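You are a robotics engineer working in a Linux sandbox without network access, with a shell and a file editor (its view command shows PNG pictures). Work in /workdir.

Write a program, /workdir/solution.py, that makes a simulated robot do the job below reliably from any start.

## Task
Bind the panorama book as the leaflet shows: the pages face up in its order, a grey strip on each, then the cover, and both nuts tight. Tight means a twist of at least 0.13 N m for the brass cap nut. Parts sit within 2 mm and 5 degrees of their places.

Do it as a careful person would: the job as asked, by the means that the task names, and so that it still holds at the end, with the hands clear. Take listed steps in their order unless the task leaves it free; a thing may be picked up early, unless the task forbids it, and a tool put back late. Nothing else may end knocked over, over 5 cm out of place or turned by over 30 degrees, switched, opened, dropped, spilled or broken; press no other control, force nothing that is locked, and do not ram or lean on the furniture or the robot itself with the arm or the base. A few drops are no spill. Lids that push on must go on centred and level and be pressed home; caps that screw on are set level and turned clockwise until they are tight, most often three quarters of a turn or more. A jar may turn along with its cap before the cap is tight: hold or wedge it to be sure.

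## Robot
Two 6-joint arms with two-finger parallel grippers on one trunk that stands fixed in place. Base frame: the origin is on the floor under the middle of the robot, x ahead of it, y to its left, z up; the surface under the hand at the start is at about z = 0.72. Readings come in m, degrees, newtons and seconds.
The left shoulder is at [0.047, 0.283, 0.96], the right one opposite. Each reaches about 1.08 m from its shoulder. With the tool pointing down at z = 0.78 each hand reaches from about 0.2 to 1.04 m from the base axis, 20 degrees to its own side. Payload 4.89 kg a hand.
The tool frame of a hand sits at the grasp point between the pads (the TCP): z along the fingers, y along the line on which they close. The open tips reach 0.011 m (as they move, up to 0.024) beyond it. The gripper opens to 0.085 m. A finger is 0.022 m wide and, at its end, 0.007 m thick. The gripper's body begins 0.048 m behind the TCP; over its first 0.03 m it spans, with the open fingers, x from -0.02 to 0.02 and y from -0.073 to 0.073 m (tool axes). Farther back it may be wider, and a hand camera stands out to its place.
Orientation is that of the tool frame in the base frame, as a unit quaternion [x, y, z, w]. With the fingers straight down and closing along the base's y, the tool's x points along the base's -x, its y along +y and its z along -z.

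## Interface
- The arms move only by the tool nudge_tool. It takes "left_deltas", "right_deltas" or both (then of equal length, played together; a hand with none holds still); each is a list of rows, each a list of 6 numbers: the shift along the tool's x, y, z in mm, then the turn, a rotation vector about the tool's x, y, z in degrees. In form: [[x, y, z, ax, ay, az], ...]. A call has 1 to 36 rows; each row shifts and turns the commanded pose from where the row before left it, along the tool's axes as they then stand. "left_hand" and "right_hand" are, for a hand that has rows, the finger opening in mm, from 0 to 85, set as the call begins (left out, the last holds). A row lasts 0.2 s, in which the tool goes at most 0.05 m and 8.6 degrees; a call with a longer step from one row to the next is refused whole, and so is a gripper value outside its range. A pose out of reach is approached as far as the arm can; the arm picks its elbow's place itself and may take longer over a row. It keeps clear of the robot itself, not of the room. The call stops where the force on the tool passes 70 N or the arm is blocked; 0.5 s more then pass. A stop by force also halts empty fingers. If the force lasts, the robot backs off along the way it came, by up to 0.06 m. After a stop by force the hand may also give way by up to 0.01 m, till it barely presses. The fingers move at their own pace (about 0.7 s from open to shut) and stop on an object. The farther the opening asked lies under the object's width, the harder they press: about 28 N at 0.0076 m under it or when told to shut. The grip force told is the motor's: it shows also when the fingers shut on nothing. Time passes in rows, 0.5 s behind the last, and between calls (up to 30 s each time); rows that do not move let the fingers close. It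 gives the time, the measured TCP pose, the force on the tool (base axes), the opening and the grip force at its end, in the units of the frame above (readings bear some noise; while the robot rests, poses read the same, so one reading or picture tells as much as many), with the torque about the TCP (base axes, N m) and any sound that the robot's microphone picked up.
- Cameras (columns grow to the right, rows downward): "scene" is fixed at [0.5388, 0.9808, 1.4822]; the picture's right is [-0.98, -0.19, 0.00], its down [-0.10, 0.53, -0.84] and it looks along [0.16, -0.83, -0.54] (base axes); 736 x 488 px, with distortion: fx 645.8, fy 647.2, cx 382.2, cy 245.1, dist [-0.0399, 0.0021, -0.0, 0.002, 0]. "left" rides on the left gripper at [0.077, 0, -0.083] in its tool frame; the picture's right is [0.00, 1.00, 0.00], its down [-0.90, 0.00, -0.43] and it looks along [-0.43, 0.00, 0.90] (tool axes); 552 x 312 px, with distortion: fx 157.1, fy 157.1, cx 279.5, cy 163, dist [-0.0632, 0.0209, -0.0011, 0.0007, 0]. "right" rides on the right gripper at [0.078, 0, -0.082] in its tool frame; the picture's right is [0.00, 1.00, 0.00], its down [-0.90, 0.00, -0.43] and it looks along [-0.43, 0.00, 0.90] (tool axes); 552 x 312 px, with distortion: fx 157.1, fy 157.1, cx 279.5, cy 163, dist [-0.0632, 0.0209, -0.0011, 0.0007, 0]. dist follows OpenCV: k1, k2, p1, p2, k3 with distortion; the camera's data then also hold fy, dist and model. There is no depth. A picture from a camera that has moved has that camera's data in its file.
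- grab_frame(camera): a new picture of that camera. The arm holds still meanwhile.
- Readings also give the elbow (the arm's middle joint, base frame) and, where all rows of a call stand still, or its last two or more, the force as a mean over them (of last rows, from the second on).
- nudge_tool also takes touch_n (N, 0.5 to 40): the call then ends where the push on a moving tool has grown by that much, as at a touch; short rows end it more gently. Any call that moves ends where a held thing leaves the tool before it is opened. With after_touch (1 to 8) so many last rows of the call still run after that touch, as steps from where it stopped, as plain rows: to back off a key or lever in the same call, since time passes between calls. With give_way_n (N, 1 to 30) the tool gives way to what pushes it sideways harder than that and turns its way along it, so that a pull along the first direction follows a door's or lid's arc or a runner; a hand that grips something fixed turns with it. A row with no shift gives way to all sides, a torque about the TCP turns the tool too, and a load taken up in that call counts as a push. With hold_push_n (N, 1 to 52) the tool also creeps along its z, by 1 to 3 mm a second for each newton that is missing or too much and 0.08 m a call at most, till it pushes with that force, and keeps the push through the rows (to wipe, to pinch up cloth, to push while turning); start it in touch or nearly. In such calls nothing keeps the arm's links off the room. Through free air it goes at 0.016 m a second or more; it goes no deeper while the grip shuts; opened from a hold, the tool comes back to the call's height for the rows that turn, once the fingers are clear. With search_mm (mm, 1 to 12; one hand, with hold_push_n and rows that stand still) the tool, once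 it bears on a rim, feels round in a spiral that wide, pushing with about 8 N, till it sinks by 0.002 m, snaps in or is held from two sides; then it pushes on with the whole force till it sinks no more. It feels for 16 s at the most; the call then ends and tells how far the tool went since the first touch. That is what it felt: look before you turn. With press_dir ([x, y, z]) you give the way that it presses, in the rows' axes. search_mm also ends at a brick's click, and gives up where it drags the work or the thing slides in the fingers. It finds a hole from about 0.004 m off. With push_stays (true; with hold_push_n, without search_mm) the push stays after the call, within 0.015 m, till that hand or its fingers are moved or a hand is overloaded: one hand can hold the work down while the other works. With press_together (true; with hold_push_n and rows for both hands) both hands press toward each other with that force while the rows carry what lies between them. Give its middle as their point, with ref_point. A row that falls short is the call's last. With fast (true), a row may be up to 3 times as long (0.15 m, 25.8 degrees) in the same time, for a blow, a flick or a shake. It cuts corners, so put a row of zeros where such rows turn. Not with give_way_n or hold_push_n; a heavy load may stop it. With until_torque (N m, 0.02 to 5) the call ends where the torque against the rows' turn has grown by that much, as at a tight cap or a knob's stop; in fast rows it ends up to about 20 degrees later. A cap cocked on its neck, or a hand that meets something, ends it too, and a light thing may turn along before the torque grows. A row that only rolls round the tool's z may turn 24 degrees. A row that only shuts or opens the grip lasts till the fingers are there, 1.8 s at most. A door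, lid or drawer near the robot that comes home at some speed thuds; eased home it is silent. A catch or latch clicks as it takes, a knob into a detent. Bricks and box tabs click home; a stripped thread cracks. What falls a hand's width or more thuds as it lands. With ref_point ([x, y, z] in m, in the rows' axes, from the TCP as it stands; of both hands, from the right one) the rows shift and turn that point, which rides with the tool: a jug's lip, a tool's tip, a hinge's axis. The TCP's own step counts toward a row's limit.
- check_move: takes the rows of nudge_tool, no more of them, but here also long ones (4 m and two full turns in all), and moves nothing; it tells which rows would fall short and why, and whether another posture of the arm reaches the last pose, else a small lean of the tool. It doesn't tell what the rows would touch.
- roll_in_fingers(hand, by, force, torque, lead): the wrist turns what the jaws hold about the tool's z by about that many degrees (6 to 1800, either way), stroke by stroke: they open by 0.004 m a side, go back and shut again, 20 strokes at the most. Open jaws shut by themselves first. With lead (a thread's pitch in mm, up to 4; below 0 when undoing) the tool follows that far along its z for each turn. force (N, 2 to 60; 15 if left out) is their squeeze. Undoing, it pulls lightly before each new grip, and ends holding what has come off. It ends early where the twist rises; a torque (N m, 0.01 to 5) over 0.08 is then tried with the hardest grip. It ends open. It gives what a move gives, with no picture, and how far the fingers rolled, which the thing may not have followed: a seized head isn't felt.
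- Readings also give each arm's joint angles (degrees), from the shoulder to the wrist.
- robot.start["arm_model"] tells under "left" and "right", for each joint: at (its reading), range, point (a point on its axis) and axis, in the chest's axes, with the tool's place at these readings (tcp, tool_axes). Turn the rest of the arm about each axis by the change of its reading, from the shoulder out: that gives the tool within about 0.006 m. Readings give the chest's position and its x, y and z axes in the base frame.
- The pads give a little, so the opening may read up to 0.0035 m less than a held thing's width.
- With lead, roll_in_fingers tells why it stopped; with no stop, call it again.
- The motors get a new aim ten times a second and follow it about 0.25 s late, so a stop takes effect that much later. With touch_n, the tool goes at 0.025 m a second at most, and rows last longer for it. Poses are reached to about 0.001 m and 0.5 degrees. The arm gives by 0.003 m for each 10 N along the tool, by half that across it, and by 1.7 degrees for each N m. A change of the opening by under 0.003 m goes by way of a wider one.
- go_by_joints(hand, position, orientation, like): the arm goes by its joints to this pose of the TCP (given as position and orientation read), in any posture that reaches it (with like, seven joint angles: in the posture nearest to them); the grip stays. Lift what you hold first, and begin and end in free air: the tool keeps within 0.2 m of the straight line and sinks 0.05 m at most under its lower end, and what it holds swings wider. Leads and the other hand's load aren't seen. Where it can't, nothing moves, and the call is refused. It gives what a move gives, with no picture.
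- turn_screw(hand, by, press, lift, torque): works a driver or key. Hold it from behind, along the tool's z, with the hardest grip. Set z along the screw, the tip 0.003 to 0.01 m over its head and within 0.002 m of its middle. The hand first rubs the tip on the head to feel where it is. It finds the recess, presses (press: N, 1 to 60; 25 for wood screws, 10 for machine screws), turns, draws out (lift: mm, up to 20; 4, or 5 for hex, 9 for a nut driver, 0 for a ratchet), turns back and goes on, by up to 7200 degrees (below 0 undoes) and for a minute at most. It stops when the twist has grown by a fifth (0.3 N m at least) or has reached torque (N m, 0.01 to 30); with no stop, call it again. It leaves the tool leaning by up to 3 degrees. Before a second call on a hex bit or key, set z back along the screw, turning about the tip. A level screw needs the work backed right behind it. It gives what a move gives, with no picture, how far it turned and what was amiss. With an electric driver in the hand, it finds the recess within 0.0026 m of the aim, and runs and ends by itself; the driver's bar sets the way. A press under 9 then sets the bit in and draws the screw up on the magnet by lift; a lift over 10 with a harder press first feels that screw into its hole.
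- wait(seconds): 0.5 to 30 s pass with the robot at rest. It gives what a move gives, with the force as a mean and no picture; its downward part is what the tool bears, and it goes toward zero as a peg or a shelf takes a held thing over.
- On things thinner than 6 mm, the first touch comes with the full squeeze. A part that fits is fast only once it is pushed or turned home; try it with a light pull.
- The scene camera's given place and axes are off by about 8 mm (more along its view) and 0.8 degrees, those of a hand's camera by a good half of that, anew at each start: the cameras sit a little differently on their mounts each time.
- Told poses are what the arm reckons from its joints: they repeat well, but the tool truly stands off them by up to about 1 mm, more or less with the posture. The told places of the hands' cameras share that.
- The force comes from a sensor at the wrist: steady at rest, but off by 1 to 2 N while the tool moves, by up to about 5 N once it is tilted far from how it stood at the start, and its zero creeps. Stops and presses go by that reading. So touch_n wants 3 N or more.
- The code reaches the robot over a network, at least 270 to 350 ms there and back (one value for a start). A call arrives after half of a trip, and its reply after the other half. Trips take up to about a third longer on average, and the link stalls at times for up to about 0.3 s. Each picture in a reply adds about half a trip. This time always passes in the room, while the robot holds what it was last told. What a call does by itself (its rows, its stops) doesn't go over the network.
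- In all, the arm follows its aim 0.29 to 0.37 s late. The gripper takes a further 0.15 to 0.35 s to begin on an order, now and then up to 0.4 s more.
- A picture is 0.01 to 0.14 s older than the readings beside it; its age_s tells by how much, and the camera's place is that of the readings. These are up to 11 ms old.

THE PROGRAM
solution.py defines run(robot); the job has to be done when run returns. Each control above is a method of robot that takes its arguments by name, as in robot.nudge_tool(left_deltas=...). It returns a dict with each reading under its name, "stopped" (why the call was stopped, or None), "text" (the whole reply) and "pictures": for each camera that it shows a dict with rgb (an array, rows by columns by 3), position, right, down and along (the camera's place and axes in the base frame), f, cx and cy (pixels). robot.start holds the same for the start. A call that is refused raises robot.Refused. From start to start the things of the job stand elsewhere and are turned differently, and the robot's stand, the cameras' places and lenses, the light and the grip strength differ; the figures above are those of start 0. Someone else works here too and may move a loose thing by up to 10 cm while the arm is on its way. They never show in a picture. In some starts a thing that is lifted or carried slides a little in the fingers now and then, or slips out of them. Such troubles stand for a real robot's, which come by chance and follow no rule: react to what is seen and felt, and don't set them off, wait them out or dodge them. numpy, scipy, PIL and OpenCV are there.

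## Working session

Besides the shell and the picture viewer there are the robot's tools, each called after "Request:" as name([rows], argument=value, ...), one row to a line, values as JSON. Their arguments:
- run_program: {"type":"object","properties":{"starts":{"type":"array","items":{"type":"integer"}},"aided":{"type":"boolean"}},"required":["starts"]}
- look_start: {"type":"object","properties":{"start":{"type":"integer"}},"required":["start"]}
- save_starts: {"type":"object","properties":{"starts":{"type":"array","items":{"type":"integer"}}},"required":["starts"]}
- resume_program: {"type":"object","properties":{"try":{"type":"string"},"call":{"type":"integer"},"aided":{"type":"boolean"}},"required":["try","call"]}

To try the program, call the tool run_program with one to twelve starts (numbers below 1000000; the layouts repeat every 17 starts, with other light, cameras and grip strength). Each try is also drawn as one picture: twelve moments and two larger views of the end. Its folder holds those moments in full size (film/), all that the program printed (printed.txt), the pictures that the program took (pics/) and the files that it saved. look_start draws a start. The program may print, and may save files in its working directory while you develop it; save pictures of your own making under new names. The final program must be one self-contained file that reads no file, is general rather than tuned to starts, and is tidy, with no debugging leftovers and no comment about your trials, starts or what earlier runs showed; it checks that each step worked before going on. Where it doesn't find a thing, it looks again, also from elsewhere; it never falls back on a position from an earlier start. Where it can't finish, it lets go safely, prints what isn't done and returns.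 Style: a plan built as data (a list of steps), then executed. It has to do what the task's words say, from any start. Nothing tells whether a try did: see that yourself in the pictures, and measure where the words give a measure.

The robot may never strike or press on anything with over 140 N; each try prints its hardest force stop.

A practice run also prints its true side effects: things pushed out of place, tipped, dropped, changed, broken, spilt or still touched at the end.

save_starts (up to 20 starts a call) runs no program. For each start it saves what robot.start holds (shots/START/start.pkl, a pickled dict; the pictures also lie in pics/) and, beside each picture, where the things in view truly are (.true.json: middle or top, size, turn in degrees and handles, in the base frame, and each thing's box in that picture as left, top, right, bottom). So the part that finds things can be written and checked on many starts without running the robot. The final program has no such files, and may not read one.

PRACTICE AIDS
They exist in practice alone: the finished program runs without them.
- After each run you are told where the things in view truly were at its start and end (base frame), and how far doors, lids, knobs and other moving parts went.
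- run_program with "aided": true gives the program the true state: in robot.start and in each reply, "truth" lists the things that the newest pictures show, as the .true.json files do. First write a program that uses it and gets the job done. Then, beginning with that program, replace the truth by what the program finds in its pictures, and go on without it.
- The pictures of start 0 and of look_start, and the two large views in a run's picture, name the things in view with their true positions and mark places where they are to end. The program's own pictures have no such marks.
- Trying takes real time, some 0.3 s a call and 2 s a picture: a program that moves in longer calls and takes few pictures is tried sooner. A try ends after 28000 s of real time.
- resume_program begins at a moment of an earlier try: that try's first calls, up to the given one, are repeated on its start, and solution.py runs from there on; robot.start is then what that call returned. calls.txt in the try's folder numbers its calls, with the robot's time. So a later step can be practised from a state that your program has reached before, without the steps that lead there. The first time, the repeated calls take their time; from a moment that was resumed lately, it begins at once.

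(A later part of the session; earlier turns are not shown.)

```bash
cd /workdir; cat src/35_scene.py src/40_arm.py
```

```text
def measure_anew(guess, views):
    """As measure, but also trying what the guess is easily mistaken for."""
    def likelihood(candidate):
        return candidate.score - 0.002 * slope(candidate.pose) + 0.12 * (candidate.kind == "rest")

    thing = measure(guess, views)
    kind, rivals = thing.kind, []
    if kind in ("cover", "book") or (kind in PAGE_ORDER and thing.score < 0.6):
        rivals.append(Thing(kind, thing.pose @ turn("z", 180)))
    if kind in RESTS:
        rivals += [Thing(other, thing.pose @ pose((0, y, 0))) for other in RESTS for y in (-10, 10) if other != kind]
    if thing.score < 0.75 and thing.shape.play[3]:
        level = levelled(thing.pose, thing.pose[2, 3] + 3)
        rivals += [Thing(kind, level @ turn("x", roll)) for roll in (-50, -22, 22, 50)]
        rivals += [Thing(kind, thing.pose @ pose((x, 0, 0))) for x in ((-30, -15, 0, 15, 30) if kind == "strip" else (0,))]
    return max([thing] + [measure(rival, views) for rival in rivals], key=likelihood)


class Chart:
    """What the views show, laid out on level planes over the table, one map for each colour."""

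    CELL, MARGIN, BORDER = 2.0, 280.0, 115

    def __init__(self, views):
        places = np.array([view.pose[:2, 3] for view in views])
        self.views, self.planes = views, {}
        self.origin = places.min(0) - self.MARGIN
        self.size = np.ceil((np.ptp(places, axis=0) + 2 * self.MARGIN) / self.CELL).astype(int)
        self.cells = self.origin + self.CELL * lattice(*map(range, self.size)).reshape(*self.size, 2)
        self.open = np.ones(self.size, np.uint8)

    def pixels(self, points):
        return ((points[..., :2] - self.origin) / self.CELL)[..., ::-1]

    def plane(self, height):
        if height not in self.planes:
            maps, total = np.zeros((len(LAYER), *self.size), np.float32), np.zeros(self.size, np.float32)
            for view in self.views:
                corner = ((view.pose[:2, 3] - self.MARGIN - self.origin) / self.CELL).astype(int)
                window = tuple(slice(c, c + int(2 * self.MARGIN / self.CELL)) for c in corner)
                cells = self.cells[window]
                pixels = view.project(np.dstack([cells, np.full(cells.shape[:2], height)])).astype(np.float32)
                slant = np.linalg.norm(cells - view.pose[:2, 3], axis=2) / (view.pose[2, 3] - height)
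                weight = (sample(view.clear, pixels) * np.exp(-3 * slant ** 2)).astype(np.float32)
                total[window] += weight
                for layer, colour in zip(maps, np.split(view.layers, len(LAYER))):
                    layer[window] += weight * sample(colour, pixels)
            self.planes[height] = maps / (255 * (total + 1e-3))
        return self.planes[height] * self.open

    def patch(self, thing, margin):
        points = thing.shape.corners
        points = apply(thing.pose, points + margin * np.sign(points - points.mean(0)) * (1, 1, 0))
        return cv2.fillConvexPoly(np.zeros_like(self.open), cv2.convexHull(self.pixels(points).round().astype(np.int32)), 1)

    def close(self, thing):
        """Takes the thing's patch out of the maps."""
        self.open &= 1 - self.patch(thing, 2)

    def table(self):
        """A map of as much of the table as the views show: how far inside its edge each cell lies."""
        ground = cv2.blur(self.plane(TABLE)[LAYER["ground"]], (3, 3)) > 0.6
        ground = cv2.morphologyEx(ground.astype(np.uint8), cv2.MORPH_OPEN, np.ones((9, 9), np.uint8))
        parts = cv2.findContours(cv2.dilate(ground, np.ones((41, 41), np.uint8)), cv2.RETR_EXTERNAL, cv2.CHAIN_APPROX_NONE)[0]
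        ground &= cv2.fillPoly(np.zeros_like(ground), [max(parts, key=cv2.contourArea)], 1)
        top = cv2.fillConvexPoly(np.zeros_like(ground), cv2.convexHull(cv2.findNonZero(ground)), 1)
        return cv2.distanceTransform(top, cv2.DIST_L2, 3) * self.CELL

    def best_guess(self, kind, levels=None):
        """The level pose at which a kind of thing matches the maps best."""
        shape, best = SHAPES[kind], Thing(kind, np.eye(4))
        width = np.ptp(shape.points, axis=0)[:2].min()
        stride = 1 if kind in ("strip", "nut") else 3 if kind in RESTS else 2
        yaws = {"nut": (0,), "leaflet": range(-120, -59, 2)}.get(kind, range(0, 180 if shape.half_turn else 360, 4))
        # A part that leans looks narrower, and the middle of a strip may be hidden.
        variants = [(0.7, 0)] * bool(shape.play[3]) + [(1, 0)] + [(0.4, 0), (1, -45), (1, 45)] * (kind == "strip")
        for level in levels or shape.levels:
            maps = self.plane(TABLE + min((0, 5, 13, 22, 33, 44, 55, 66), key=lambda z: abs(z - level - np.median(shape.spots[:, 2]))))
            around = cv2.blur(maps[shape.layer[0]], (int(width / self.CELL) + 3,) * 2)[::stride, ::stride]
            seeds = np.argwhere(around > min(0.6 * around.max(), 0.2 if kind == "strip" else 0.4)) * stride
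            if around.max() < 0.06:
                continue
            maps = np.pad(maps, ((0, 0), (0, self.BORDER), (0, self.BORDER)))
            steps = np.array([maps.shape[2], 1])
            for yaw, (narrowing, slide) in itertools.product(yaws, variants):
                local = turn("z", yaw) @ pose((slide, 0, 0))
                offsets = (apply(local, shape.spots * (1, narrowing, 1))[:, :2] / self.CELL).round().astype(int)
                spots = offsets @ steps + shape.spot_layer * maps[0].size
                scores = maps.ravel()[(seeds @ steps)[:, None] + spots] @ np.float32(shape.spot_weight)
                if scores.max() > best.score:
                    best = Thing(kind, pose(np.r_[self.cells[tuple(seeds[scores.argmax()])], TABLE + level]) @ local, scores.max())
        return best


def shared(thing, other, solids=slice(None)):
    """Which spots of a thing's rim lie over or under the other thing, or some of its solids."""
    points = apply(inverse(other.pose) @ thing.pose, thing.shape.spots[thing.shape.inside])[:, :2]
    box = np.reshape(other.shape.solids[solids], (-1, 3, 2))[:, :2]
    return np.all((points > box.min((0, 2))) & (points < box.max((0, 2))), 1)


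def overlap(thing, other):
    return shared(thing, other).mean()


def way_out(strip, page):
    """The shortest slide, in its own axes, that takes a strip out of a page without more of it going into the frame."""
    for length, angle in lattice(range(5, 200, 5), range(0, 360, 5)):
        slide = length * turn("z", angle)[:3, 0]
        if not overlap(Thing("strip", strip.pose @ pose(slide)), page):
            way = [shared(Thing("strip", strip.pose @ pose(slide * share)), page, slice(1)) for share in np.linspace(0, 1, 8)]
            if np.mean(np.any(way, 0) & ~way[0]) < 0.04:
                return slide
    raise Trouble("the strip has no way out of the page")


def hides(page, strip, views):
    """Whether the views show the page and not the strip where the two cross."""
    spots, rated = np.flatnonzero(shared(strip, page)), best_views(strip, views)
    return len(spots) > 2 and bool(rated) and np.quantile(spot_values(strip.shape, strip.pose[None], rated)[1][0, spots], 0.35) < 0.3


def lies_on(upper, lower):
    points = apply(inverse(upper.pose) @ lower.pose, lower.shape.face)
    below = np.all(np.abs(points[:, :2]) < upper.shape.corners[:, :2].max(0) - 0.5, 1)
    return below.sum() > 1 and upper.under != lower.kind and (lower.under == upper.kind or points[below, 2].mean() < 2.8)


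def apart(thing, other):
    return np.linalg.norm(thing.centre - other.centre)


# Kinds that are searched for together, how many of them at most, and the match that is enough.
SEARCH = (((*PAGE_ORDER, "cover"), 6, 0.5), (("strip",), 6, 0.25), (("nut",), 3, 0.4), (RESTS, 4, 0.35))
HIDING = {"book": (np.eye(4), (-HALF_LENGTH, HALF_LENGTH, -HALF_WIDTH, HALF_WIDTH, 0, POST + 4)),
          "leaflet": (turn("x", -25), (-225, 225, -5, 10, -5, 310))}


class Scene:
    """The things on the table, as last seen."""

    def __init__(self, views):
        self.things, self.fixed, self.stack = [], {}, []
        self.overview = Chart(views)
        self.table = self.overview.table()
        for kind in ("leaflet", "book"):
            shown = self.masked(views)
            chart, found = Chart(shown), []
            for _ in range(2):
                guess = chart.best_guess(kind)
                if guess.score > 0.3:
                    found.append(measure_anew(guess, shown))
                    chart.close(guess)
            if any(thing.score > 0.45 for thing in found):
                self.fixed[kind] = max(found, key=lambda thing: thing.score)

    @property
    def level(self):
        """How high the bound parts stand on the back cover."""
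        return sum(RISE[thing.kind] for thing in self.stack)

    def of_kind(self, *kinds):
        return [thing for thing in self.things if thing.kind in kinds]

    def lying_on(self, thing):
        return [other for other in self.of_kind(*RISE) if other is not thing and lies_on(other, thing)]

    def holder(self, thing):
        """The bound page that a thing is wedged in, if there is one."""
        return next((page for page in self.stack if page.kind == thing.under and overlap(thing, page)), None)

    def on_book(self):
        """The loose things that stick in the bound pages or lie on them."""
        top = Thing("cover", shifted(self.fixed["book"].pose, UP * (self.level - COVER)))
        return [thing for thing in self.things if self.holder(thing)] or self.lying_on(top)

    def inside_table(self, points):
        return sample(self.table, self.overview.pixels(points))

    def masked(self, views, subject=None):
        """The views, less what lies off the table, the leaflet and, unless the subject lies on it, the book."""
        masked = []
        for view in views:
            rays = view.camera.rays @ view.pose[:3, :3].T
            ground = view.pose[:3, 3] + rays * (view.pose[2, 3] - TABLE) / np.maximum(-rays[..., 2:], 1e-3)
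            hidden = self.inside_table(ground) < 3
            for kind, thing in self.fixed.items():
                if not (kind == "book" and subject and overlap(subject, thing)):
                    hidden |= view.shows(thing.pose @ HIDING[kind][0], HIDING[kind][1])
            masked.append(view.without(hidden))
        return masked

    def update(self, views):
        """Checks the known things against the views and adds what else they show."""
        whole, views = views, self.masked(views)
        chart, things = Chart(views), []
        for kinds, count, enough in SEARCH:
            sure, doubtful, unseen = [], [], []
            for thing in (thing for thing in self.things if thing.kind in kinds):
                shown, score = rate(thing, views)
                if shown < 0.6:
                    unseen.append(thing)
                elif score > (0.7 * thing.score if thing.kind in RESTS else 0.68):
                    sure.append(thing)
                elif score > 0.6 * enough:
                    doubtful.append(measure(thing, views, 0.5))
            for thing in sure + unseen:
                chart.close(thing)
            known = sure + unseen + [thing for thing in things if thing.kind == "yellow" and "nut" in kinds]
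            sure += self.search(chart, kinds, count - len(sure), enough, known, [thing.kind for thing in sure + self.stack])
            for thing in [thing for thing in doubtful if thing.score > 0.8 * enough] + unseen:
                if not any(overlap(thing, other) > 0.5 if kinds[0] not in PAGE_ORDER else other.kind == thing.kind for other in sure):
                    sure.append(thing)
                    chart.close(thing)
            things += sure
        self.things = things
        for strip in self.of_kind("strip"):
            if rate(strip, views)[0] > 0.6 and not self.holder(strip):
                strip.under = next((page.kind for page in self.of_kind(*PAGE_ORDER, "cover") if hides(page, strip, views)), None)
        self.search_wedged(whole)

    def review(self, thing, views):
        """Takes in close views of a thing and of what lies round it."""
        if overlap(thing, self.fixed["book"]):
            self.things.remove(thing)
            self.search_book(thing, self.masked(views, thing))
        self.update(views)
        found = min(self.of_kind(thing.kind), key=lambda other: apart(other, thing), default=None)
        if found and apart(found, thing) < 50:
            seen = found if self.holder(found) else measure_anew(found, self.masked(views, found))
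            found.pose, found.score, found.closeups = seen.pose, seen.score, views
            if found.score < 0.2:
                self.things.remove(found)

    def search_book(self, guess, views):
        """Looks for a part that should lie on the book or half on it."""
        known = [thing for thing in self.things + self.stack[-1:] if thing.kind == guess.kind]
        seen = measure_anew(guess, views)
        if seen.score < 0.6:
            chart = Chart(views)
            for thing in known:
                chart.close(thing)
            guess = chart.best_guess(guess.kind, (BED + self.level, BED + (self.level + POST) / 2, BED + POST))
            if guess.score > 0.15:
                seen = max(seen, measure_anew(guess, views), key=lambda thing: thing.score)
        if seen.score > 0.35 and all(apart(seen, thing) > 6 for thing in known):
            self.things.append(seen)

    def search_wedged(self, views):
        """Looks for a strip that sticks in a bound page, having come along with it."""
        chart, found = Chart(self.masked(views, self.fixed["book"])), []
        for page in (page for page in self.stack if page.kind in PAGE_ORDER):
            chart.open = chart.patch(page, 70) - chart.patch(page, 3)
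            for _ in range(3):
                guess = chart.best_guess("strip", (page.pose[2, 3] + 1 - TABLE,))
                if guess.score < 0.12:
                    break
                chart.close(guess)
                strip = measure(guess, chart.views, freedom=SLIDING)
                print("   wedged?", page.kind, "%.2f %.2f %.2f" % (guess.score, strip.score, overlap(strip, page)), strip.centre.round(), hides(page, strip, chart.views))  # DEV
                if strip.score > 0.2 and overlap(strip, page) < 0.8 and hides(page, strip, chart.views):
                    found.append(replace(strip, under=page.kind))
        if found:
            strip = max(found, key=lambda strip: strip.score)
            self.things = [thing for thing in self.things if thing.kind != "strip" or overlap(thing, strip) < 0.3] + [strip]

    def search(self, chart, kinds, count, enough, known, settled):
        """Up to `count` more things of these kinds, the best matches first."""
        single = kinds[0] in PAGE_ORDER
        guesses = {kind: chart.best_guess(kind) for kind in kinds if not (single and kind in settled)}
        found = []
        for _ in range(count + 3):
            guess = max(guesses.values(), key=lambda thing: thing.score, default=None)
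            if guess is None or guess.score < 0.15 or len(found) >= count:
                break
            thing = measure_anew(guess, chart.views)
            if thing.score > enough and all(overlap(thing, other) < (0.1 if thing.kind == "nut" else 0.6) for other in known + found):
                found.append(thing)
                chart.close(thing)
                if single:
                    del guesses[thing.kind]
            elif single:
                del guesses[guess.kind]
                continue
            else:
                chart.close(guess)
            guesses = {kind: chart.best_guess(kind) if overlap(old, guess) > 0.1 or not single else old
                       for kind, old in guesses.items()}
        return found
# -------------------------------------------------------------------------------------- arms

WRIST_LIMIT = 168.0


class Arm:
    """One arm with its gripper and camera. `aim` follows the pose that the arm is told."""

    def __init__(self, robot, side):
        self.robot, self.side, self.reading = robot, side, robot.start
        model = robot.start["arm_model"][side]
        joints = (np.array(model["point"]) + robot.start["chest position"]) * 1000
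        across = np.array(model["axis"][1])
        links = np.diff(joints[2:5], axis=0)
        self.base = joints[0]
        self.span = np.linalg.norm(links - np.outer(links @ across, across), axis=1).sum()
        self.offset = (joints[5] - joints[0]) @ across
        self.wrist_link = abs((joints[6] - joints[5]) @ model["axis"][5])
        self.hand_length = np.linalg.norm((np.array(model["tcp"]) - model["point"][6]) * 1000) + self.wrist_link
        self.aim = self.measured()
        self.camera = Camera(robot.start["pictures"][side], self.aim)
        self.load = None

    def measured(self):
        axes = Rotation.from_quat(self.reading[self.side + "_orientation"]).as_matrix()
        return pose(np.array(self.reading[self.side + "_position"]) * 1000, axes)

    @property
    def opening(self):
        return self.reading[self.side + "_gripper_width"] * 1000

    @property
    def force(self):
        return np.array(self.reading[self.side + "_wrist_force"])

    @property
    def torque(self):
        return self.reading[self.side + "_ft_torque"][2]

    @property
    def grip_force(self):
        return self.reading[self.side + "_grip_force"]

    @property
    def holds(self):
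        return bool(self.load) and abs(self.opening - self.load.width) < 3 and self.grip_force > 5

    def posture(self, tool):
        """Spare reach, turn of the last joint, bearing of the arm and the two wrist centres."""
        along = tool[:3, 2]
        outer = tool[:3, 3] - self.hand_length * along
        ray = (outer - self.base)[:2]
        bearing = np.arctan2(ray[1], ray[0]) - np.arcsin(self.offset / np.linalg.norm(ray))
        ahead = np.array([np.cos(bearing), np.sin(bearing), 0.0])
        across = np.array([-ahead[1], ahead[0], 0.0])
        link = unit(np.array([-along[2] * across[1], along[2] * across[0],
                              along[0] * across[1] - along[1] * across[0]]))
        inner = outer - self.wrist_link * link
        spare = self.span - np.hypot((inner - self.base) @ ahead, inner[2] - self.base[2])
        roll = np.degrees(np.arctan2(-link @ tool[:3, 1], -link @ tool[:3, 0]))
        return spare, roll, np.degrees(bearing), inner, outer

    def reaches(self, tool, spare=3.0):
        room, roll = self.posture(tool)[:2]
        return room >= spare and abs(roll) <= WRIST_LIMIT

    def outward(self, point):
        return unit(np.r_[(point - self.base)[:2], 0.0])

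    def drawn_in(self, tool, spare=3.0):
        """The pose, moved toward the shoulder as far as it takes to be within reach."""
        for _ in range(4):
            lack = spare - self.posture(tool)[0]
            if lack > 0:
                tool = shifted(tool, -lack * self.outward(tool[:3, 3]))
        return tool

    def between(self, start, end, step, angle):
        """Poses from start to end; the wrist turns the way that its joint allows."""
        ends = []
        for tool in (start, end):
            yaw, lean = yaw_and_lean(tool)
            _, roll, bearing = self.posture(tool)[:3]
            ends.append(np.r_[tool[:3, 3], roll + bearing + wrap(yaw - roll - bearing), lean])
        change = ends[1] - ends[0]
        swing = np.hypot(change[3], np.degrees(np.linalg.norm(change[4:])))
        count = max(1, int(np.ceil(max(np.linalg.norm(change[:3]) / step, swing / angle))))
        states = (ends[0] + change * i / count for i in range(1, count))
        return [self.drawn_in(tool_pose(s[:3], s[3], s[4:]), 1.0) for s in states] + [end]

    def path(self, *targets, step=44.0):
        poses = [self.aim]
        for target in targets:
            poses += self.between(poses[-1], target, step, 7.5)
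        return poses

    def follow(self, path, opening=None, lag=8.0, **options):
        """Goes along the poses. Returns why the arm stopped short, or None."""
        if opening is not None:
            options[self.side + "_hand"] = float(np.clip(opening, 0, 85))
        while len(path) > 1:
            part, path = path[:37], path[36:]
            steps = [untwist(inverse(a) @ b) for a, b in zip(part, part[1:])]
            options[self.side + "_deltas"] = [np.r_[s[:3], np.degrees(s[3:])].round(4).tolist() for s in steps]
            self.reading = self.robot.nudge_tool(**options)
            self.aim = part[-1]
            if self.reading["stopped"] or distance(self.measured(), self.aim) > lag:
                self.aim = self.measured()
                return self.reading["stopped"] or "fell short"
        return None

    def move(self, *targets, opening=None, step=44.0):
        path = self.path(*targets, step=step)
        reason = self.follow(path + path[-1:], opening)
        if reason:
            raise Trouble(f"the {self.side} arm stopped: {reason}")

    def feel(self, target, slow=8.0, force=3.5):
        """Goes straight to the target, the last mm slowly. Tells whether it touched something."""
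        way = (target - self.aim)[:3, 3]
        near = shifted(target, -unit(way) * min(slow, np.linalg.norm(way)))
        if self.follow(self.path(near, step=4.0) + self.between(near, target, 1.0, 2.0), touch_n=force) is None:
            return False
        self.aim = shifted(target, unit(way) * (unit(way) @ (self.measured() - target)[:3, 3]))
        return True

    def press(self, opening=None):
        """Keeps a light push along the fingers for a moment, or while they move."""
        self.follow([self.aim] * 4, opening, hold_push_n=4)
        self.aim = self.measured()

    def bear_down(self, force, *targets, **options):
        """Pushes straight down, on the spot or on the way through the targets."""
        down = self.aim[:3, :3].T @ -UP
        self.follow([self.aim] * 2 + self.path(*targets, step=2.5), hold_push_n=force, press_dir=down.tolist(), **options)
        self.aim = self.measured()

    def roll(self, degrees, step, **options):
        """Turns the hand about its own axis. Returns why it stopped short, or None."""
        angles = np.linspace(0, degrees, int(abs(degrees) / step) + 2)
        return self.follow([self.aim @ turn("z", angle) for angle in angles], **options)

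    def lift(self, height, step=10.0):
        self.move(self.drawn_in(shifted(self.aim, UP * height)), step=step)

    def grip(self, opening):
        self.move(opening=opening)

    def look(self):
        picture = self.robot.grab_frame(camera=self.side)["pictures"][self.side]
        view = View(picture, self.camera, self.opening, self.measured()[:3, 3])
        self.aim = self.aim @ twist(0.3 * untwist(inverse(self.aim) @ view.tool))
        return view
```

```bash
cd /workdir; cat src/45_grasps.py; sed -n 1,260p src/50_job.py
```

```text
# ------------------------------------------------------------------------------------ grasps

def gripper_points(opening, closed=None):
    """Points on the gripper's underside in the tool frame, over all the way that its fingers close."""
    closed = opening if closed is None else closed
    tip, half = tip_reach(closed), opening / 2
    finger = np.vstack([lattice(np.linspace(-11, 11, 5), np.linspace(closed / 2, half + 7.5, 4), [tip]),
                        lattice((-11, 0, 11), (half, half + 7.5), (tip - 7, tip - 14)),
                        lattice((-15, 0, 15), (half + 10, half + 20), (tip - 22, tip - 34)),
                        lattice((-20, 20), (12, 42, 73), [-45])])
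    return np.vstack([finger, finger * (1, -1, 1), lattice((60, 97), (-20, 0, 20), (-58, -100))])


# Balls that cover a hand with its camera and wrist: x, y and z in the tool frame, and the radius.
HAND = np.array([(0, 0, 10, 15), (0, -25, -25, 22), (0, 25, -25, 22), (0, -45, -60, 28), (0, 45, -60, 28), (78, 0, -83, 32)]
                + [(0, 0, -z, 48) for z in range(110, 300, 45)], float)


def clearances(tools, other):
    """How far a hand in each of these poses stays from a hand in the other pose."""
    balls = np.array([apply(tool, HAND[:, :3]) for tool in tools])
    gaps = np.linalg.norm(balls[:, :, None] - apply(other, HAND[:, :3]), axis=3)
    return (gaps - HAND[:, 3] - HAND[:, 3:]).min((1, 2))


def stacked(axes, positions):
    places = np.tile(np.eye(4), (len(axes), 1, 1))
    places[:, :3, :3], places[:, :3, 3] = axes, positions
    return places


class Relief:
    """How high the things on the table stand, mm by mm."""

    ORIGIN, SIZE = np.array([400, -800]), np.array([900, 1600])

    def __init__(self, things):
        heights = np.full(self.SIZE, TABLE, np.float32)
        for thing in things:
            normal = thing.pose[:3, 2]
            for box in thing.shape.solids:
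                points = apply(thing.pose, corners(box)) - (*self.ORIGIN, 0)
                low, high = (np.clip(bound[:2].round().astype(int), 0, self.SIZE) for bound in (points.min(0), points.max(0) + 1))
                if np.all(high > low):
                    outline = cv2.convexHull(((points[:, :2] - low)[:, ::-1] * 16).astype(np.int32))
                    inside = cv2.fillConvexPoly(np.zeros(high - low, np.uint8), outline, 1, shift=4)
                    cells = lattice(*map(range, low, high)).reshape(*(high - low), 2)
                    top = np.minimum(points[1, 2] - (cells - points[1, :2]) @ normal[:2] / normal[2], points[:, 2].max())
                    window = heights[low[0]:high[0], low[1]:high[1]]
                    window[:] = np.maximum(window, inside * top)
        self.maps = {0: heights}

    def room(self, places, points, margin):
        """For each pose, how far the lowest of the points stays above all that is within the margin."""
        if margin not in self.maps:
            disc = np.linalg.norm(lattice(*[range(-margin, margin + 1)] * 2), axis=1) < margin + 0.5
            self.maps[margin] = cv2.dilate(self.maps[0], disc.reshape(2 * margin + 1, -1).astype(np.uint8))
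        places = np.float32(places)
        x, y, z = (places[..., axis, :3] @ np.float32(points).T + places[..., axis, 3:] for axis in range(3))
        rows, columns = (np.clip(c - first + 0.5, 0, size - 1).astype(int) for c, first, size in zip((x, y), self.ORIGIN, self.SIZE))
        return (z - self.maps[margin][rows, columns]).min(-1)


@dataclass
class Span:
    """Two opposite edges to take a part by: their y, their heights, and how low the tips should go."""
    sides: tuple
    tops: tuple
    level: float
    cost: float = 0.0


SPANS = {colour: [Span((-Y, Y), (PAGE, HINGE), -1.5), Span((-Y, 10), (PAGE, PAGE), HINGE, 1.0)] for colour in PAGE_ORDER}
SPANS.update(strip=[Span((-8, 8), (STRIP, STRIP), -1.5)], cover=[Span((-Y, Y), (COVER, COVER), -1.5)],
             nut=[Span((-NUT_RADIUS, NUT_RADIUS), (NUT, NUT), 3.0)])
# The gap between a pad and the part on the way down, the margin kept to other things, and the cost.
APPROACHES = ((5.0, 4, 0.0), (3.0, 2, 0.8), (1.5, 1, 2.5), (1.2, 0, 6.0))


@dataclass
class Grasp:
    """A way to take a thing. `lands` tells if the tips go down on something, `hold` is the thing's pose in the tool frame."""
    thing: Thing
    tool: np.ndarray
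    width: float
    opening: float
    lands: bool
    cost: float
    hold: np.ndarray


def grasps(thing, relief):
    """The ways to take a thing by two opposite edges without touching others."""
    if thing.kind == "nut":
        grid = lattice([0], range(0, 360, 10), (0, -6, 6, -12, 12), range(-40, 41, 8), [0])
    else:
        rolls = np.r_[0, -5, 5, -10, 10, np.degrees(np.arctan2(-thing.pose[2, 1], thing.pose[2, 2])) * np.array([0.75, 1])]
        grid = lattice(range(-60, 61, 5), [0], rolls, range(-40, 41, 8), (0, 180))
    offset, spin, roll, pitch, flip = grid.T
    spun = Rotation.from_euler("z", spin, degrees=True)
    axes = (spun * Rotation.from_euler("XYZ", np.c_[roll, pitch, flip], degrees=True)).as_matrix() @ FINGERS_DOWN[:3, :3]
    along = axes[:, :, 2]
    lean = np.degrees(np.arccos(np.clip(-along @ thing.pose[2, :3], -1, 1)))
    corner = np.abs(np.tan(np.radians(pitch))) * (thing.kind != "nut")
    found = []
    for span, (gap, margin, tightness) in itertools.product(SPANS[thing.kind], APPROACHES):
        def point(y, z):
            return spun.apply(np.c_[offset, np.full((len(offset), 2), (y, z))])

        middle = point(np.mean(span.sides), (np.mean(span.tops) + max(span.level, 0)) / 2)

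        def depth(y, z):
            return np.sum((point(y, z) - middle) * along, 1)

        if span.level == HINGE:
            wanted = depth(span.sides[1], HINGE) - 11 * corner - (gap + 7.5) * np.sin(np.radians(np.maximum(-roll, 0)))
        else:
            wanted = np.maximum(*(depth(y, span.level) for y in span.sides)) - 7 * corner
        widths = np.ptp(span.sides) * np.cos(np.radians(roll)) + (min(span.tops) - max(span.level, 0)) * np.abs(np.sin(np.radians(roll)))
        reached, room, tools = wanted.copy(), np.zeros(len(grid)), np.zeros((len(grid), 4, 4))
        for width in np.unique(widths):
            chosen = np.flatnonzero((widths == width) & (lean < 45))
            points = gripper_points(width + 2 * gap, width)
            for _ in range(3):
                reached[chosen] += np.minimum(room[chosen], 0) / np.cos(np.radians(lean[chosen]))
                tools[chosen] = thing.pose @ stacked(axes[chosen], middle[chosen] + (reached[chosen, None] - tip_reach(width)) * along[chosen])
                room[chosen] = relief.room(tools[chosen], points, margin)
        bites = np.array([(reached + 7 * corner - depth(y, top)) * -along[:, 2] for y, top in zip(span.sides, span.tops)])
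        bite = bites.min(0) / (2.5 if thing.kind == "nut" else 1)
        costs = (span.cost + tightness + (offset / 32) ** 2 + (pitch / 22) ** 2 + (lean / 40) ** 2 + np.minimum((roll / 7) ** 2, 5 + np.abs(roll) / 8)
                 + 0.8 * np.maximum(3.3 - bite, 0) ** 2)
        for k in np.flatnonzero((lean < 45) & (room > -0.2) & (bite > 1.0) & (bites.max(0) < 32)):
            found.append(Grasp(thing, tools[k], widths[k], widths[k] + 2 * gap, room[k] < 1 or span.level == HINGE, costs[k],
                               inverse(tools[k]) @ thing.pose @ turn("z", spin[k])))
    return found


def pinches(thing, relief):
    """The ways to take a strip that leans on something by its faces, which sets it on edge."""
    if thing.kind != "strip" or abs(thing.pose[2, 1]) < 0.4:
        return []
    side, found = np.sign(thing.pose[2, 1]), []
    for offset, flip, (gap, margin, tightness) in itertools.product(range(-50, 51, 10), (0, 180), APPROACHES):
        edge = pose(apply(thing.pose, (offset, 8 * side, 0))) @ turn("z", heading(thing.pose)) @ pose((0, -4 * side, 1))
        tool = edge @ pose((0, 0, tip_reach(STRIP) - 8)) @ turn("z", flip) @ FINGERS_DOWN
        raised = max(0.0, -relief.room(tool, gripper_points(8 + 2 * gap, 6), margin))
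        if raised < 6:
            tool = shifted(tool, UP * raised)
            upright = edge @ turn("x", 90 * side) @ pose((-offset, -8 * side, -STRIP / 2))
            cost = 3 + tightness + (offset / 32) ** 2 + raised / 3
            found.append(Grasp(thing, tool, STRIP, 8 + 2 * gap, raised > 0, cost, inverse(tool) @ upright))
    return found


def finger_zone(kind):
    """Points on the ground beside a part that must be free if it is to be taken by its middle."""
    half = SHAPES[kind].corners[:, 1].max()
    return lattice(range(-15, 16, 5), np.r_[half:half + 16:4, -half:-half - 16:-4], [0])


# ----------------------------------------------------------------------- moving about, looking

PARK = {"left": tool_pose((500, 600, 1020), 0), "right": tool_pose((500, -600, 1020), 0)}
# Where each camera looks down from to survey the table: x, y, yaw and outward lean.
SURVEY = {"right": ((600, -430, 0, 0), (740, -430, 0, 0), (840, -430, 0, 15), (830, -170, 0, 18),
                    (730, -170, 0, 0), (600, -170, 0, 0), (720, -290, 90, 0), (760, -160, -90, 0)),
          "left": ((600, 280, 0, 0), (740, 280, 0, 0), (840, 280, 0, 15), (810, 50, 0, 22),
                   (720, 50, 0, 0), (600, 50, 0, 0), (720, 40, 90, 0), (760, 220, -90, 0))}
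# Each new survey is made from elsewhere: its shift in x and y, and its height.
SURVEY_SHIFTS = ((0, 0, 975), (-20, 60, 960), (10, -50, 990))
WIDE = 85.0


def fmt(matrix):  # DEV
    return "(%.1f %.1f %.1f | %.1f %.1f %.1f)" % (*matrix[:3, 3], *np.degrees(untwist(matrix)[3:]))  # DEV


class Lookout:
    """Moves the two hands over the table and keeps the scene up to date."""

    def __init__(self, robot):
        self.robot = robot
        self.arms = [Arm(robot, side) for side in ("right", "left")]
        self.scene, self.books, self.surveys = None, {}, 0

    def relief(self, without=None):
        """The heights of all things but one; a strip that it hides may as well stick in it as lie under it."""
        things = self.scene.things + self.scene.stack + list(self.scene.fixed.values()) if self.scene else []
        return Relief([replace(thing, pose=shifted(thing.pose, UP * 3)) if without and thing.under == without.kind else thing
                       for thing in things if thing is not without])

    def travel(self, arm, target, opening=None):
        """Takes the hand to the target, no higher over the things than it has to go."""
        for other in self.arms:
            if other is not arm:
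                self.park(other)
        points = np.vstack([gripper_points(width) for width in (arm.opening, opening or arm.opening)]
                           + ([apply(arm.load.hold, arm.load.shape.sole)] if arm.load else []))
        relief = self.relief()
        for back, rise in itertools.product((0, 40, 120), range(0, 160, 10)):
            height = (max if arm.load else min)(arm.aim[2, 3], target[2, 3]) + rise
            first, second = (arm.drawn_in(shifted(end, (-back, 0, max(height - end[2, 3], 0)))) for end in (arm.aim, target))
            room = relief.room([first] + arm.between(first, second, 6.0, 3.0), points, 4)
            if room.min() > 12 or (len(room) < 6 and room.min() > max(2, min(room[0], room[-1]) - 1)):
                break
        arm.move(first, second, target, opening=opening, step=30.0 if arm.load else 44.0)

    def park(self, arm):
        if distance(arm.aim, PARK[arm.side]) > 20:
            arm.move(arm.drawn_in(shifted(arm.aim, (-20, 0, max(0, 900 - arm.aim[2, 3]))), 10), PARK[arm.side])

    def viewpoints(self, arm, centre, yaw):
        """Two poses from which the hand's camera sees a place well."""
        relief = self.relief()
        for back, lean, turned in itertools.product((0, 50, 120, 250), np.radians(range(0, 46, 5)), (0, 180)):
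            outward = arm.outward(centre)
            frame = twist(np.r_[centre - back * outward, lean * np.cross(outward, UP)]) @ turn("z", yaw + turned)
            tools = [frame @ pose((52, y, 78)) @ FINGERS_DOWN for y in (-55, 55)]
            rooms = relief.room(tools, gripper_points(WIDE), 4)
            tools = [shifted(tool, UP * max(0, 14 - room)) for tool, room in zip(tools, rooms)]
            if rooms.min() > -60 and all(arm.reaches(tool, 6) for tool in tools):
                return sorted(tools, key=lambda tool: distance(tool, arm.aim))
        raise Trouble("there is no place to look from")

    def look_from(self, arm, tools):
        views = []
        for tool in tools:
            self.travel(arm, tool, WIDE)
            views.append(arm.look())
        return views

    def inspect(self, arm, thing, yaw=None):
        yaw = yaw_and_lean(arm.aim)[0] if yaw is None else yaw
        views = self.look_from(arm, self.viewpoints(arm, thing.centre, yaw))
        self.scene.review(thing, views)
        print("inspect", arm.side[0], thing.kind, thing.centre.round(), "->", [(t.centre.round(1).tolist(), round(slope(t.pose)), round(t.score, 2)) for t in self.scene.things if t.closeups is views])  # DEV
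        return views

    def sweep(self, arm):
        tools = []
        for x, y, yaw, lean in SURVEY[arm.side]:
            place = np.array([x, y, 0.0]) + SURVEY_SHIFTS[self.surveys % len(SURVEY_SHIFTS)]
            tool = tool_pose((0, 0, 0), yaw, np.radians(lean) * np.cross(arm.outward(place), UP)[:2])
            tools.append(arm.drawn_in(shifted(tool, place - (tool @ arm.camera.told)[:3, 3]), 8))
        return self.look_from(arm, tools)

    def survey(self):
        """Looks over the whole table; the first time, it also calibrates the cameras and finds the book."""
        sweeps = [self.sweep(arm) for arm in self.arms]
        views = sum(sweeps, [])
        self.surveys += 1
        if not self.scene:
            for arm, own in zip(self.arms, sweeps):
                arm.camera.calibrate(own)
            scene = Scene(views)
            if "book" not in scene.fixed:
                raise Trouble("the book is not to be seen")
            self.scene = scene
        self.scene.update(views)
        print("survey", [(t.kind[:3], *t.centre[:2].round().astype(int).tolist(), round(t.score, 1)) for t in self.scene.things])  # DEV
        if not self.books:
            self.measure_book()

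    def measure_book(self):
        """Measures the book with each arm that can work on it, from where it will do that."""
        for arm in self.arms[::-1]:
            book = self.scene.fixed["book"]
            tools = [book.pose @ turn("z", flip) @ pose((0, y, POST + 26)) @ FINGERS_DOWN for flip in (0, 180) for y in (-35, 35)]
            tools = [arm.drawn_in(tool, 6) for tool in tools]
            if max(np.linalg.norm((tool - book.pose)[:2, 3]) for tool in tools) < 80:
                views = self.look_from(arm, tools)
                if self.scene.stack:
                    book = Thing("book", self.posts_in(views, book.pose), book.score)
                else:
                    book = measure(book, views, 0.5)
                self.scene.fixed["book"], self.books[arm.side] = book, book.pose
                self.scene.search_wedged(views)
                print("book", arm.side, fmt(book.pose), "%.2f" % book.score, fmt(inverse(book.pose) @ self.posts_in(views, book.pose)))  # DEV
        if not self.books:
            raise Trouble("the book is out of reach")

    def posts_in(self, views, book):
        """The book's pose, going by what is left to be seen of its posts."""
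        shape = copy.copy(SHAPES["book"])
        shape.set_edges(posts(self.scene.level))
        return fit_edges(shape, book, views, shape.play * SLIDING)


# ---------------------------------------------------------------------------- handling the parts

SQUEEZE = 5.5
# How far a held part may lie from where it is thought to be: if all went well, and if it slid.
HELD_PLAY = np.r_[2.0, 0.3, 0.7, np.radians((1.0, 0.5, 0.3))]
SLID_PLAY = np.r_[5.0, 0.4, 3.0, np.radians((3.0, 6.0, 0.4))]
# What detours cost, on the scale of the grasps.
RELAY, DRAG, ASIDE, RETRY = 6.0, 11.0, 14.0, 4.0
# The push that keeps the book in its jig (N), and how far an arm gives sideways (mm for each N).
HOLD_DOWN, GIVE = 35.0, 0.45


@dataclass
class Load:
    """A held part: its pose in the tool frame as last seen, and as it was when it last moved there."""
    kind: str
    width: float
    hold: np.ndarray
    anchor: np.ndarray

    @property
    def shape(self):
        return SHAPES[self.kind]


@dataclass
class Move:
    """The next thing to do to a loose part: to take it by a grasp, with the other hand as a brace or not, or to drag it by a shift."""
    cost: float
    arm: Arm
    thing: Thing
    tool: np.ndarray
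    grasp: Grasp = None
    brace: np.ndarray = None
    shift: np.ndarray = None


class Handler(Lookout):
    """Gets parts into a hand, by way of moving them or others first if it has to."""

    def __init__(self, robot):
        super().__init__(robot)
        self.failures = []

    def fetch(self, kind, takers, usable):
        """Ends with a part of this kind in one of the takers' hands, held in a usable way."""
        surveyed = False
        for _ in range(14):
            move = self.next_move(kind, usable)
            if not surveyed and (not move or (move.cost > DRAG and len(self.scene.of_kind(kind)) < self.missing(kind))):
                self.survey()
                surveyed = True
            elif not move:
                break
            elif not move.thing.seen_by(move.arm.camera):
                self.inspect(move.arm, move.thing, yaw_and_lean(move.tool)[0])
            elif not move.grasp:
                self.drag(move)
            elif move.brace is not None:
                self.unwedge(move)
            else:
                self.pick(move.arm, move.grasp)
                if move.thing.kind == kind and usable(move.arm, move.arm.load, self.relief()):
                    self.failures.clear()
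                    return move.arm
                self.put_down(move.arm, takers if move.thing.kind == kind else self.arms)
        raise Trouble(f"found no {kind} part that can be taken")

    def missing(self, kind):
        return {"strip": len(PAGE_ORDER), "nut": 2}.get(kind, 1) - sum(thing.kind == kind for thing in self.scene.stack)

    def next_move(self, kind, usable):
        """The cheapest move toward taking such a part; what lies on the book goes first."""
        things = self.scene.on_book() or self.scene.of_kind(kind)
        moves = [move for thing in things for move in self.moves(thing, usable if thing.kind == kind else None)]
        print("  moves", [(m.thing.kind[:3], int(m.thing.centre[1]), m.arm.side[0], "g" if m.grasp else "d", round(m.cost, 1)) for m in sorted(moves, key=lambda m: m.cost)[:4]])  # DEV
        return min(moves, key=lambda move: move.cost, default=None)

    def moves(self, thing, usable, depth=0):
        """What can be done to take a thing, or to clear the way to it."""
        if self.scene.holder(thing):
            return self.braced_moves(thing)
        others = self.scene.lying_on(thing) if depth < 2 else []
        moves = [] if others else self.own_moves(thing, usable)
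        if not others and not depth and all(move.cost > ASIDE for move in moves):
            others = [other for other in self.scene.of_kind(*RISE)
                      if other is not thing and Relief([other]).room(levelled(thing.pose, TABLE), thing.shape.sole, 12) < -1]
            if not thing.closeups:
                tool = tool_pose(thing.centre, heading(thing.pose))
                moves.append(Move(ASIDE, max(self.arms, key=lambda arm: arm.posture(tool)[0]), thing, tool))
        return moves + [replace(move, cost=move.cost + ASIDE) for other in others for move in self.moves(other, None, depth + 1)]

    def retries(self, tool, radius=12):
        return RETRY * sum(distance(tool, failed) < radius for failed in self.failures)

    def ranked(self, options):
        """The grasps with their costs, the cheapest first. Failures count most against the very spot."""
        costs = [grasp.cost + self.retries(grasp.tool) + self.retries(grasp.tool, 100) / 2 for grasp in options]
        return sorted(zip(costs, options), key=lambda pair: pair[0])

    def braced_moves(self, strip):
        """For each arm, the best grasp of a wedged strip that leaves room for the other hand on the book."""
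        relief, moves = self.relief(strip), []
        options, shift = self.ranked(grasps(strip, relief)), strip.pose[:3, :3] @ way_out(strip, self.scene.holder(strip))
        for arm in self.arms:
            braces, wrist = self.braces(self.helper(arm)), (0, 0, -arm.hand_length, 1)
            for cost, grasp in options if len(braces) else ():
                fitting = braces[((grasp.tool - braces) @ wrist)[:, 1] * np.sign(arm.base[1]) > 150]
                way = [shifted(grasp.tool, shift * share) for share in np.linspace(0, 1, 8)]
                if len(fitting) and relief.room(way, gripper_points(grasp.width), 0).min() > -2:
                    fitting = fitting[np.minimum(clearances(fitting, way[0]), clearances(fitting, way[-1])) > 25]
                    if len(fitting) and arm.reaches(way[0], 20) and arm.reaches(way[-1], 20):
                        moves.append(Move(cost - strip.seen_by(arm.camera), arm, strip, grasp.tool, grasp, fitting[0], shift))
                        break
        return moves

    def own_moves(self, thing, usable):
        relief, whole = self.relief(thing), self.relief()
        options, moves = self.ranked(grasps(thing, relief) + pinches(thing, relief)), []
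        for arm in self.arms:
            bias = (8 * max(0.0, 0.65 - thing.score) - 0.002 * arm.posture(tool_pose(thing.centre, 0))[0]
                    - 1.0 * thing.seen_by(arm.camera)
                    - 1.0 * any(lies_on(thing, other) for other in self.scene.of_kind(*RISE) if other is not thing))
            best = None
            for cost, grasp in options:
                if best and cost + bias >= best.cost:
                    break
                if arm.reaches(grasp.tool, 6):
                    direct = not usable or usable(arm, Load(thing.kind, grasp.width, grasp.hold, grasp.hold), whole)
                    if direct or not best:
```

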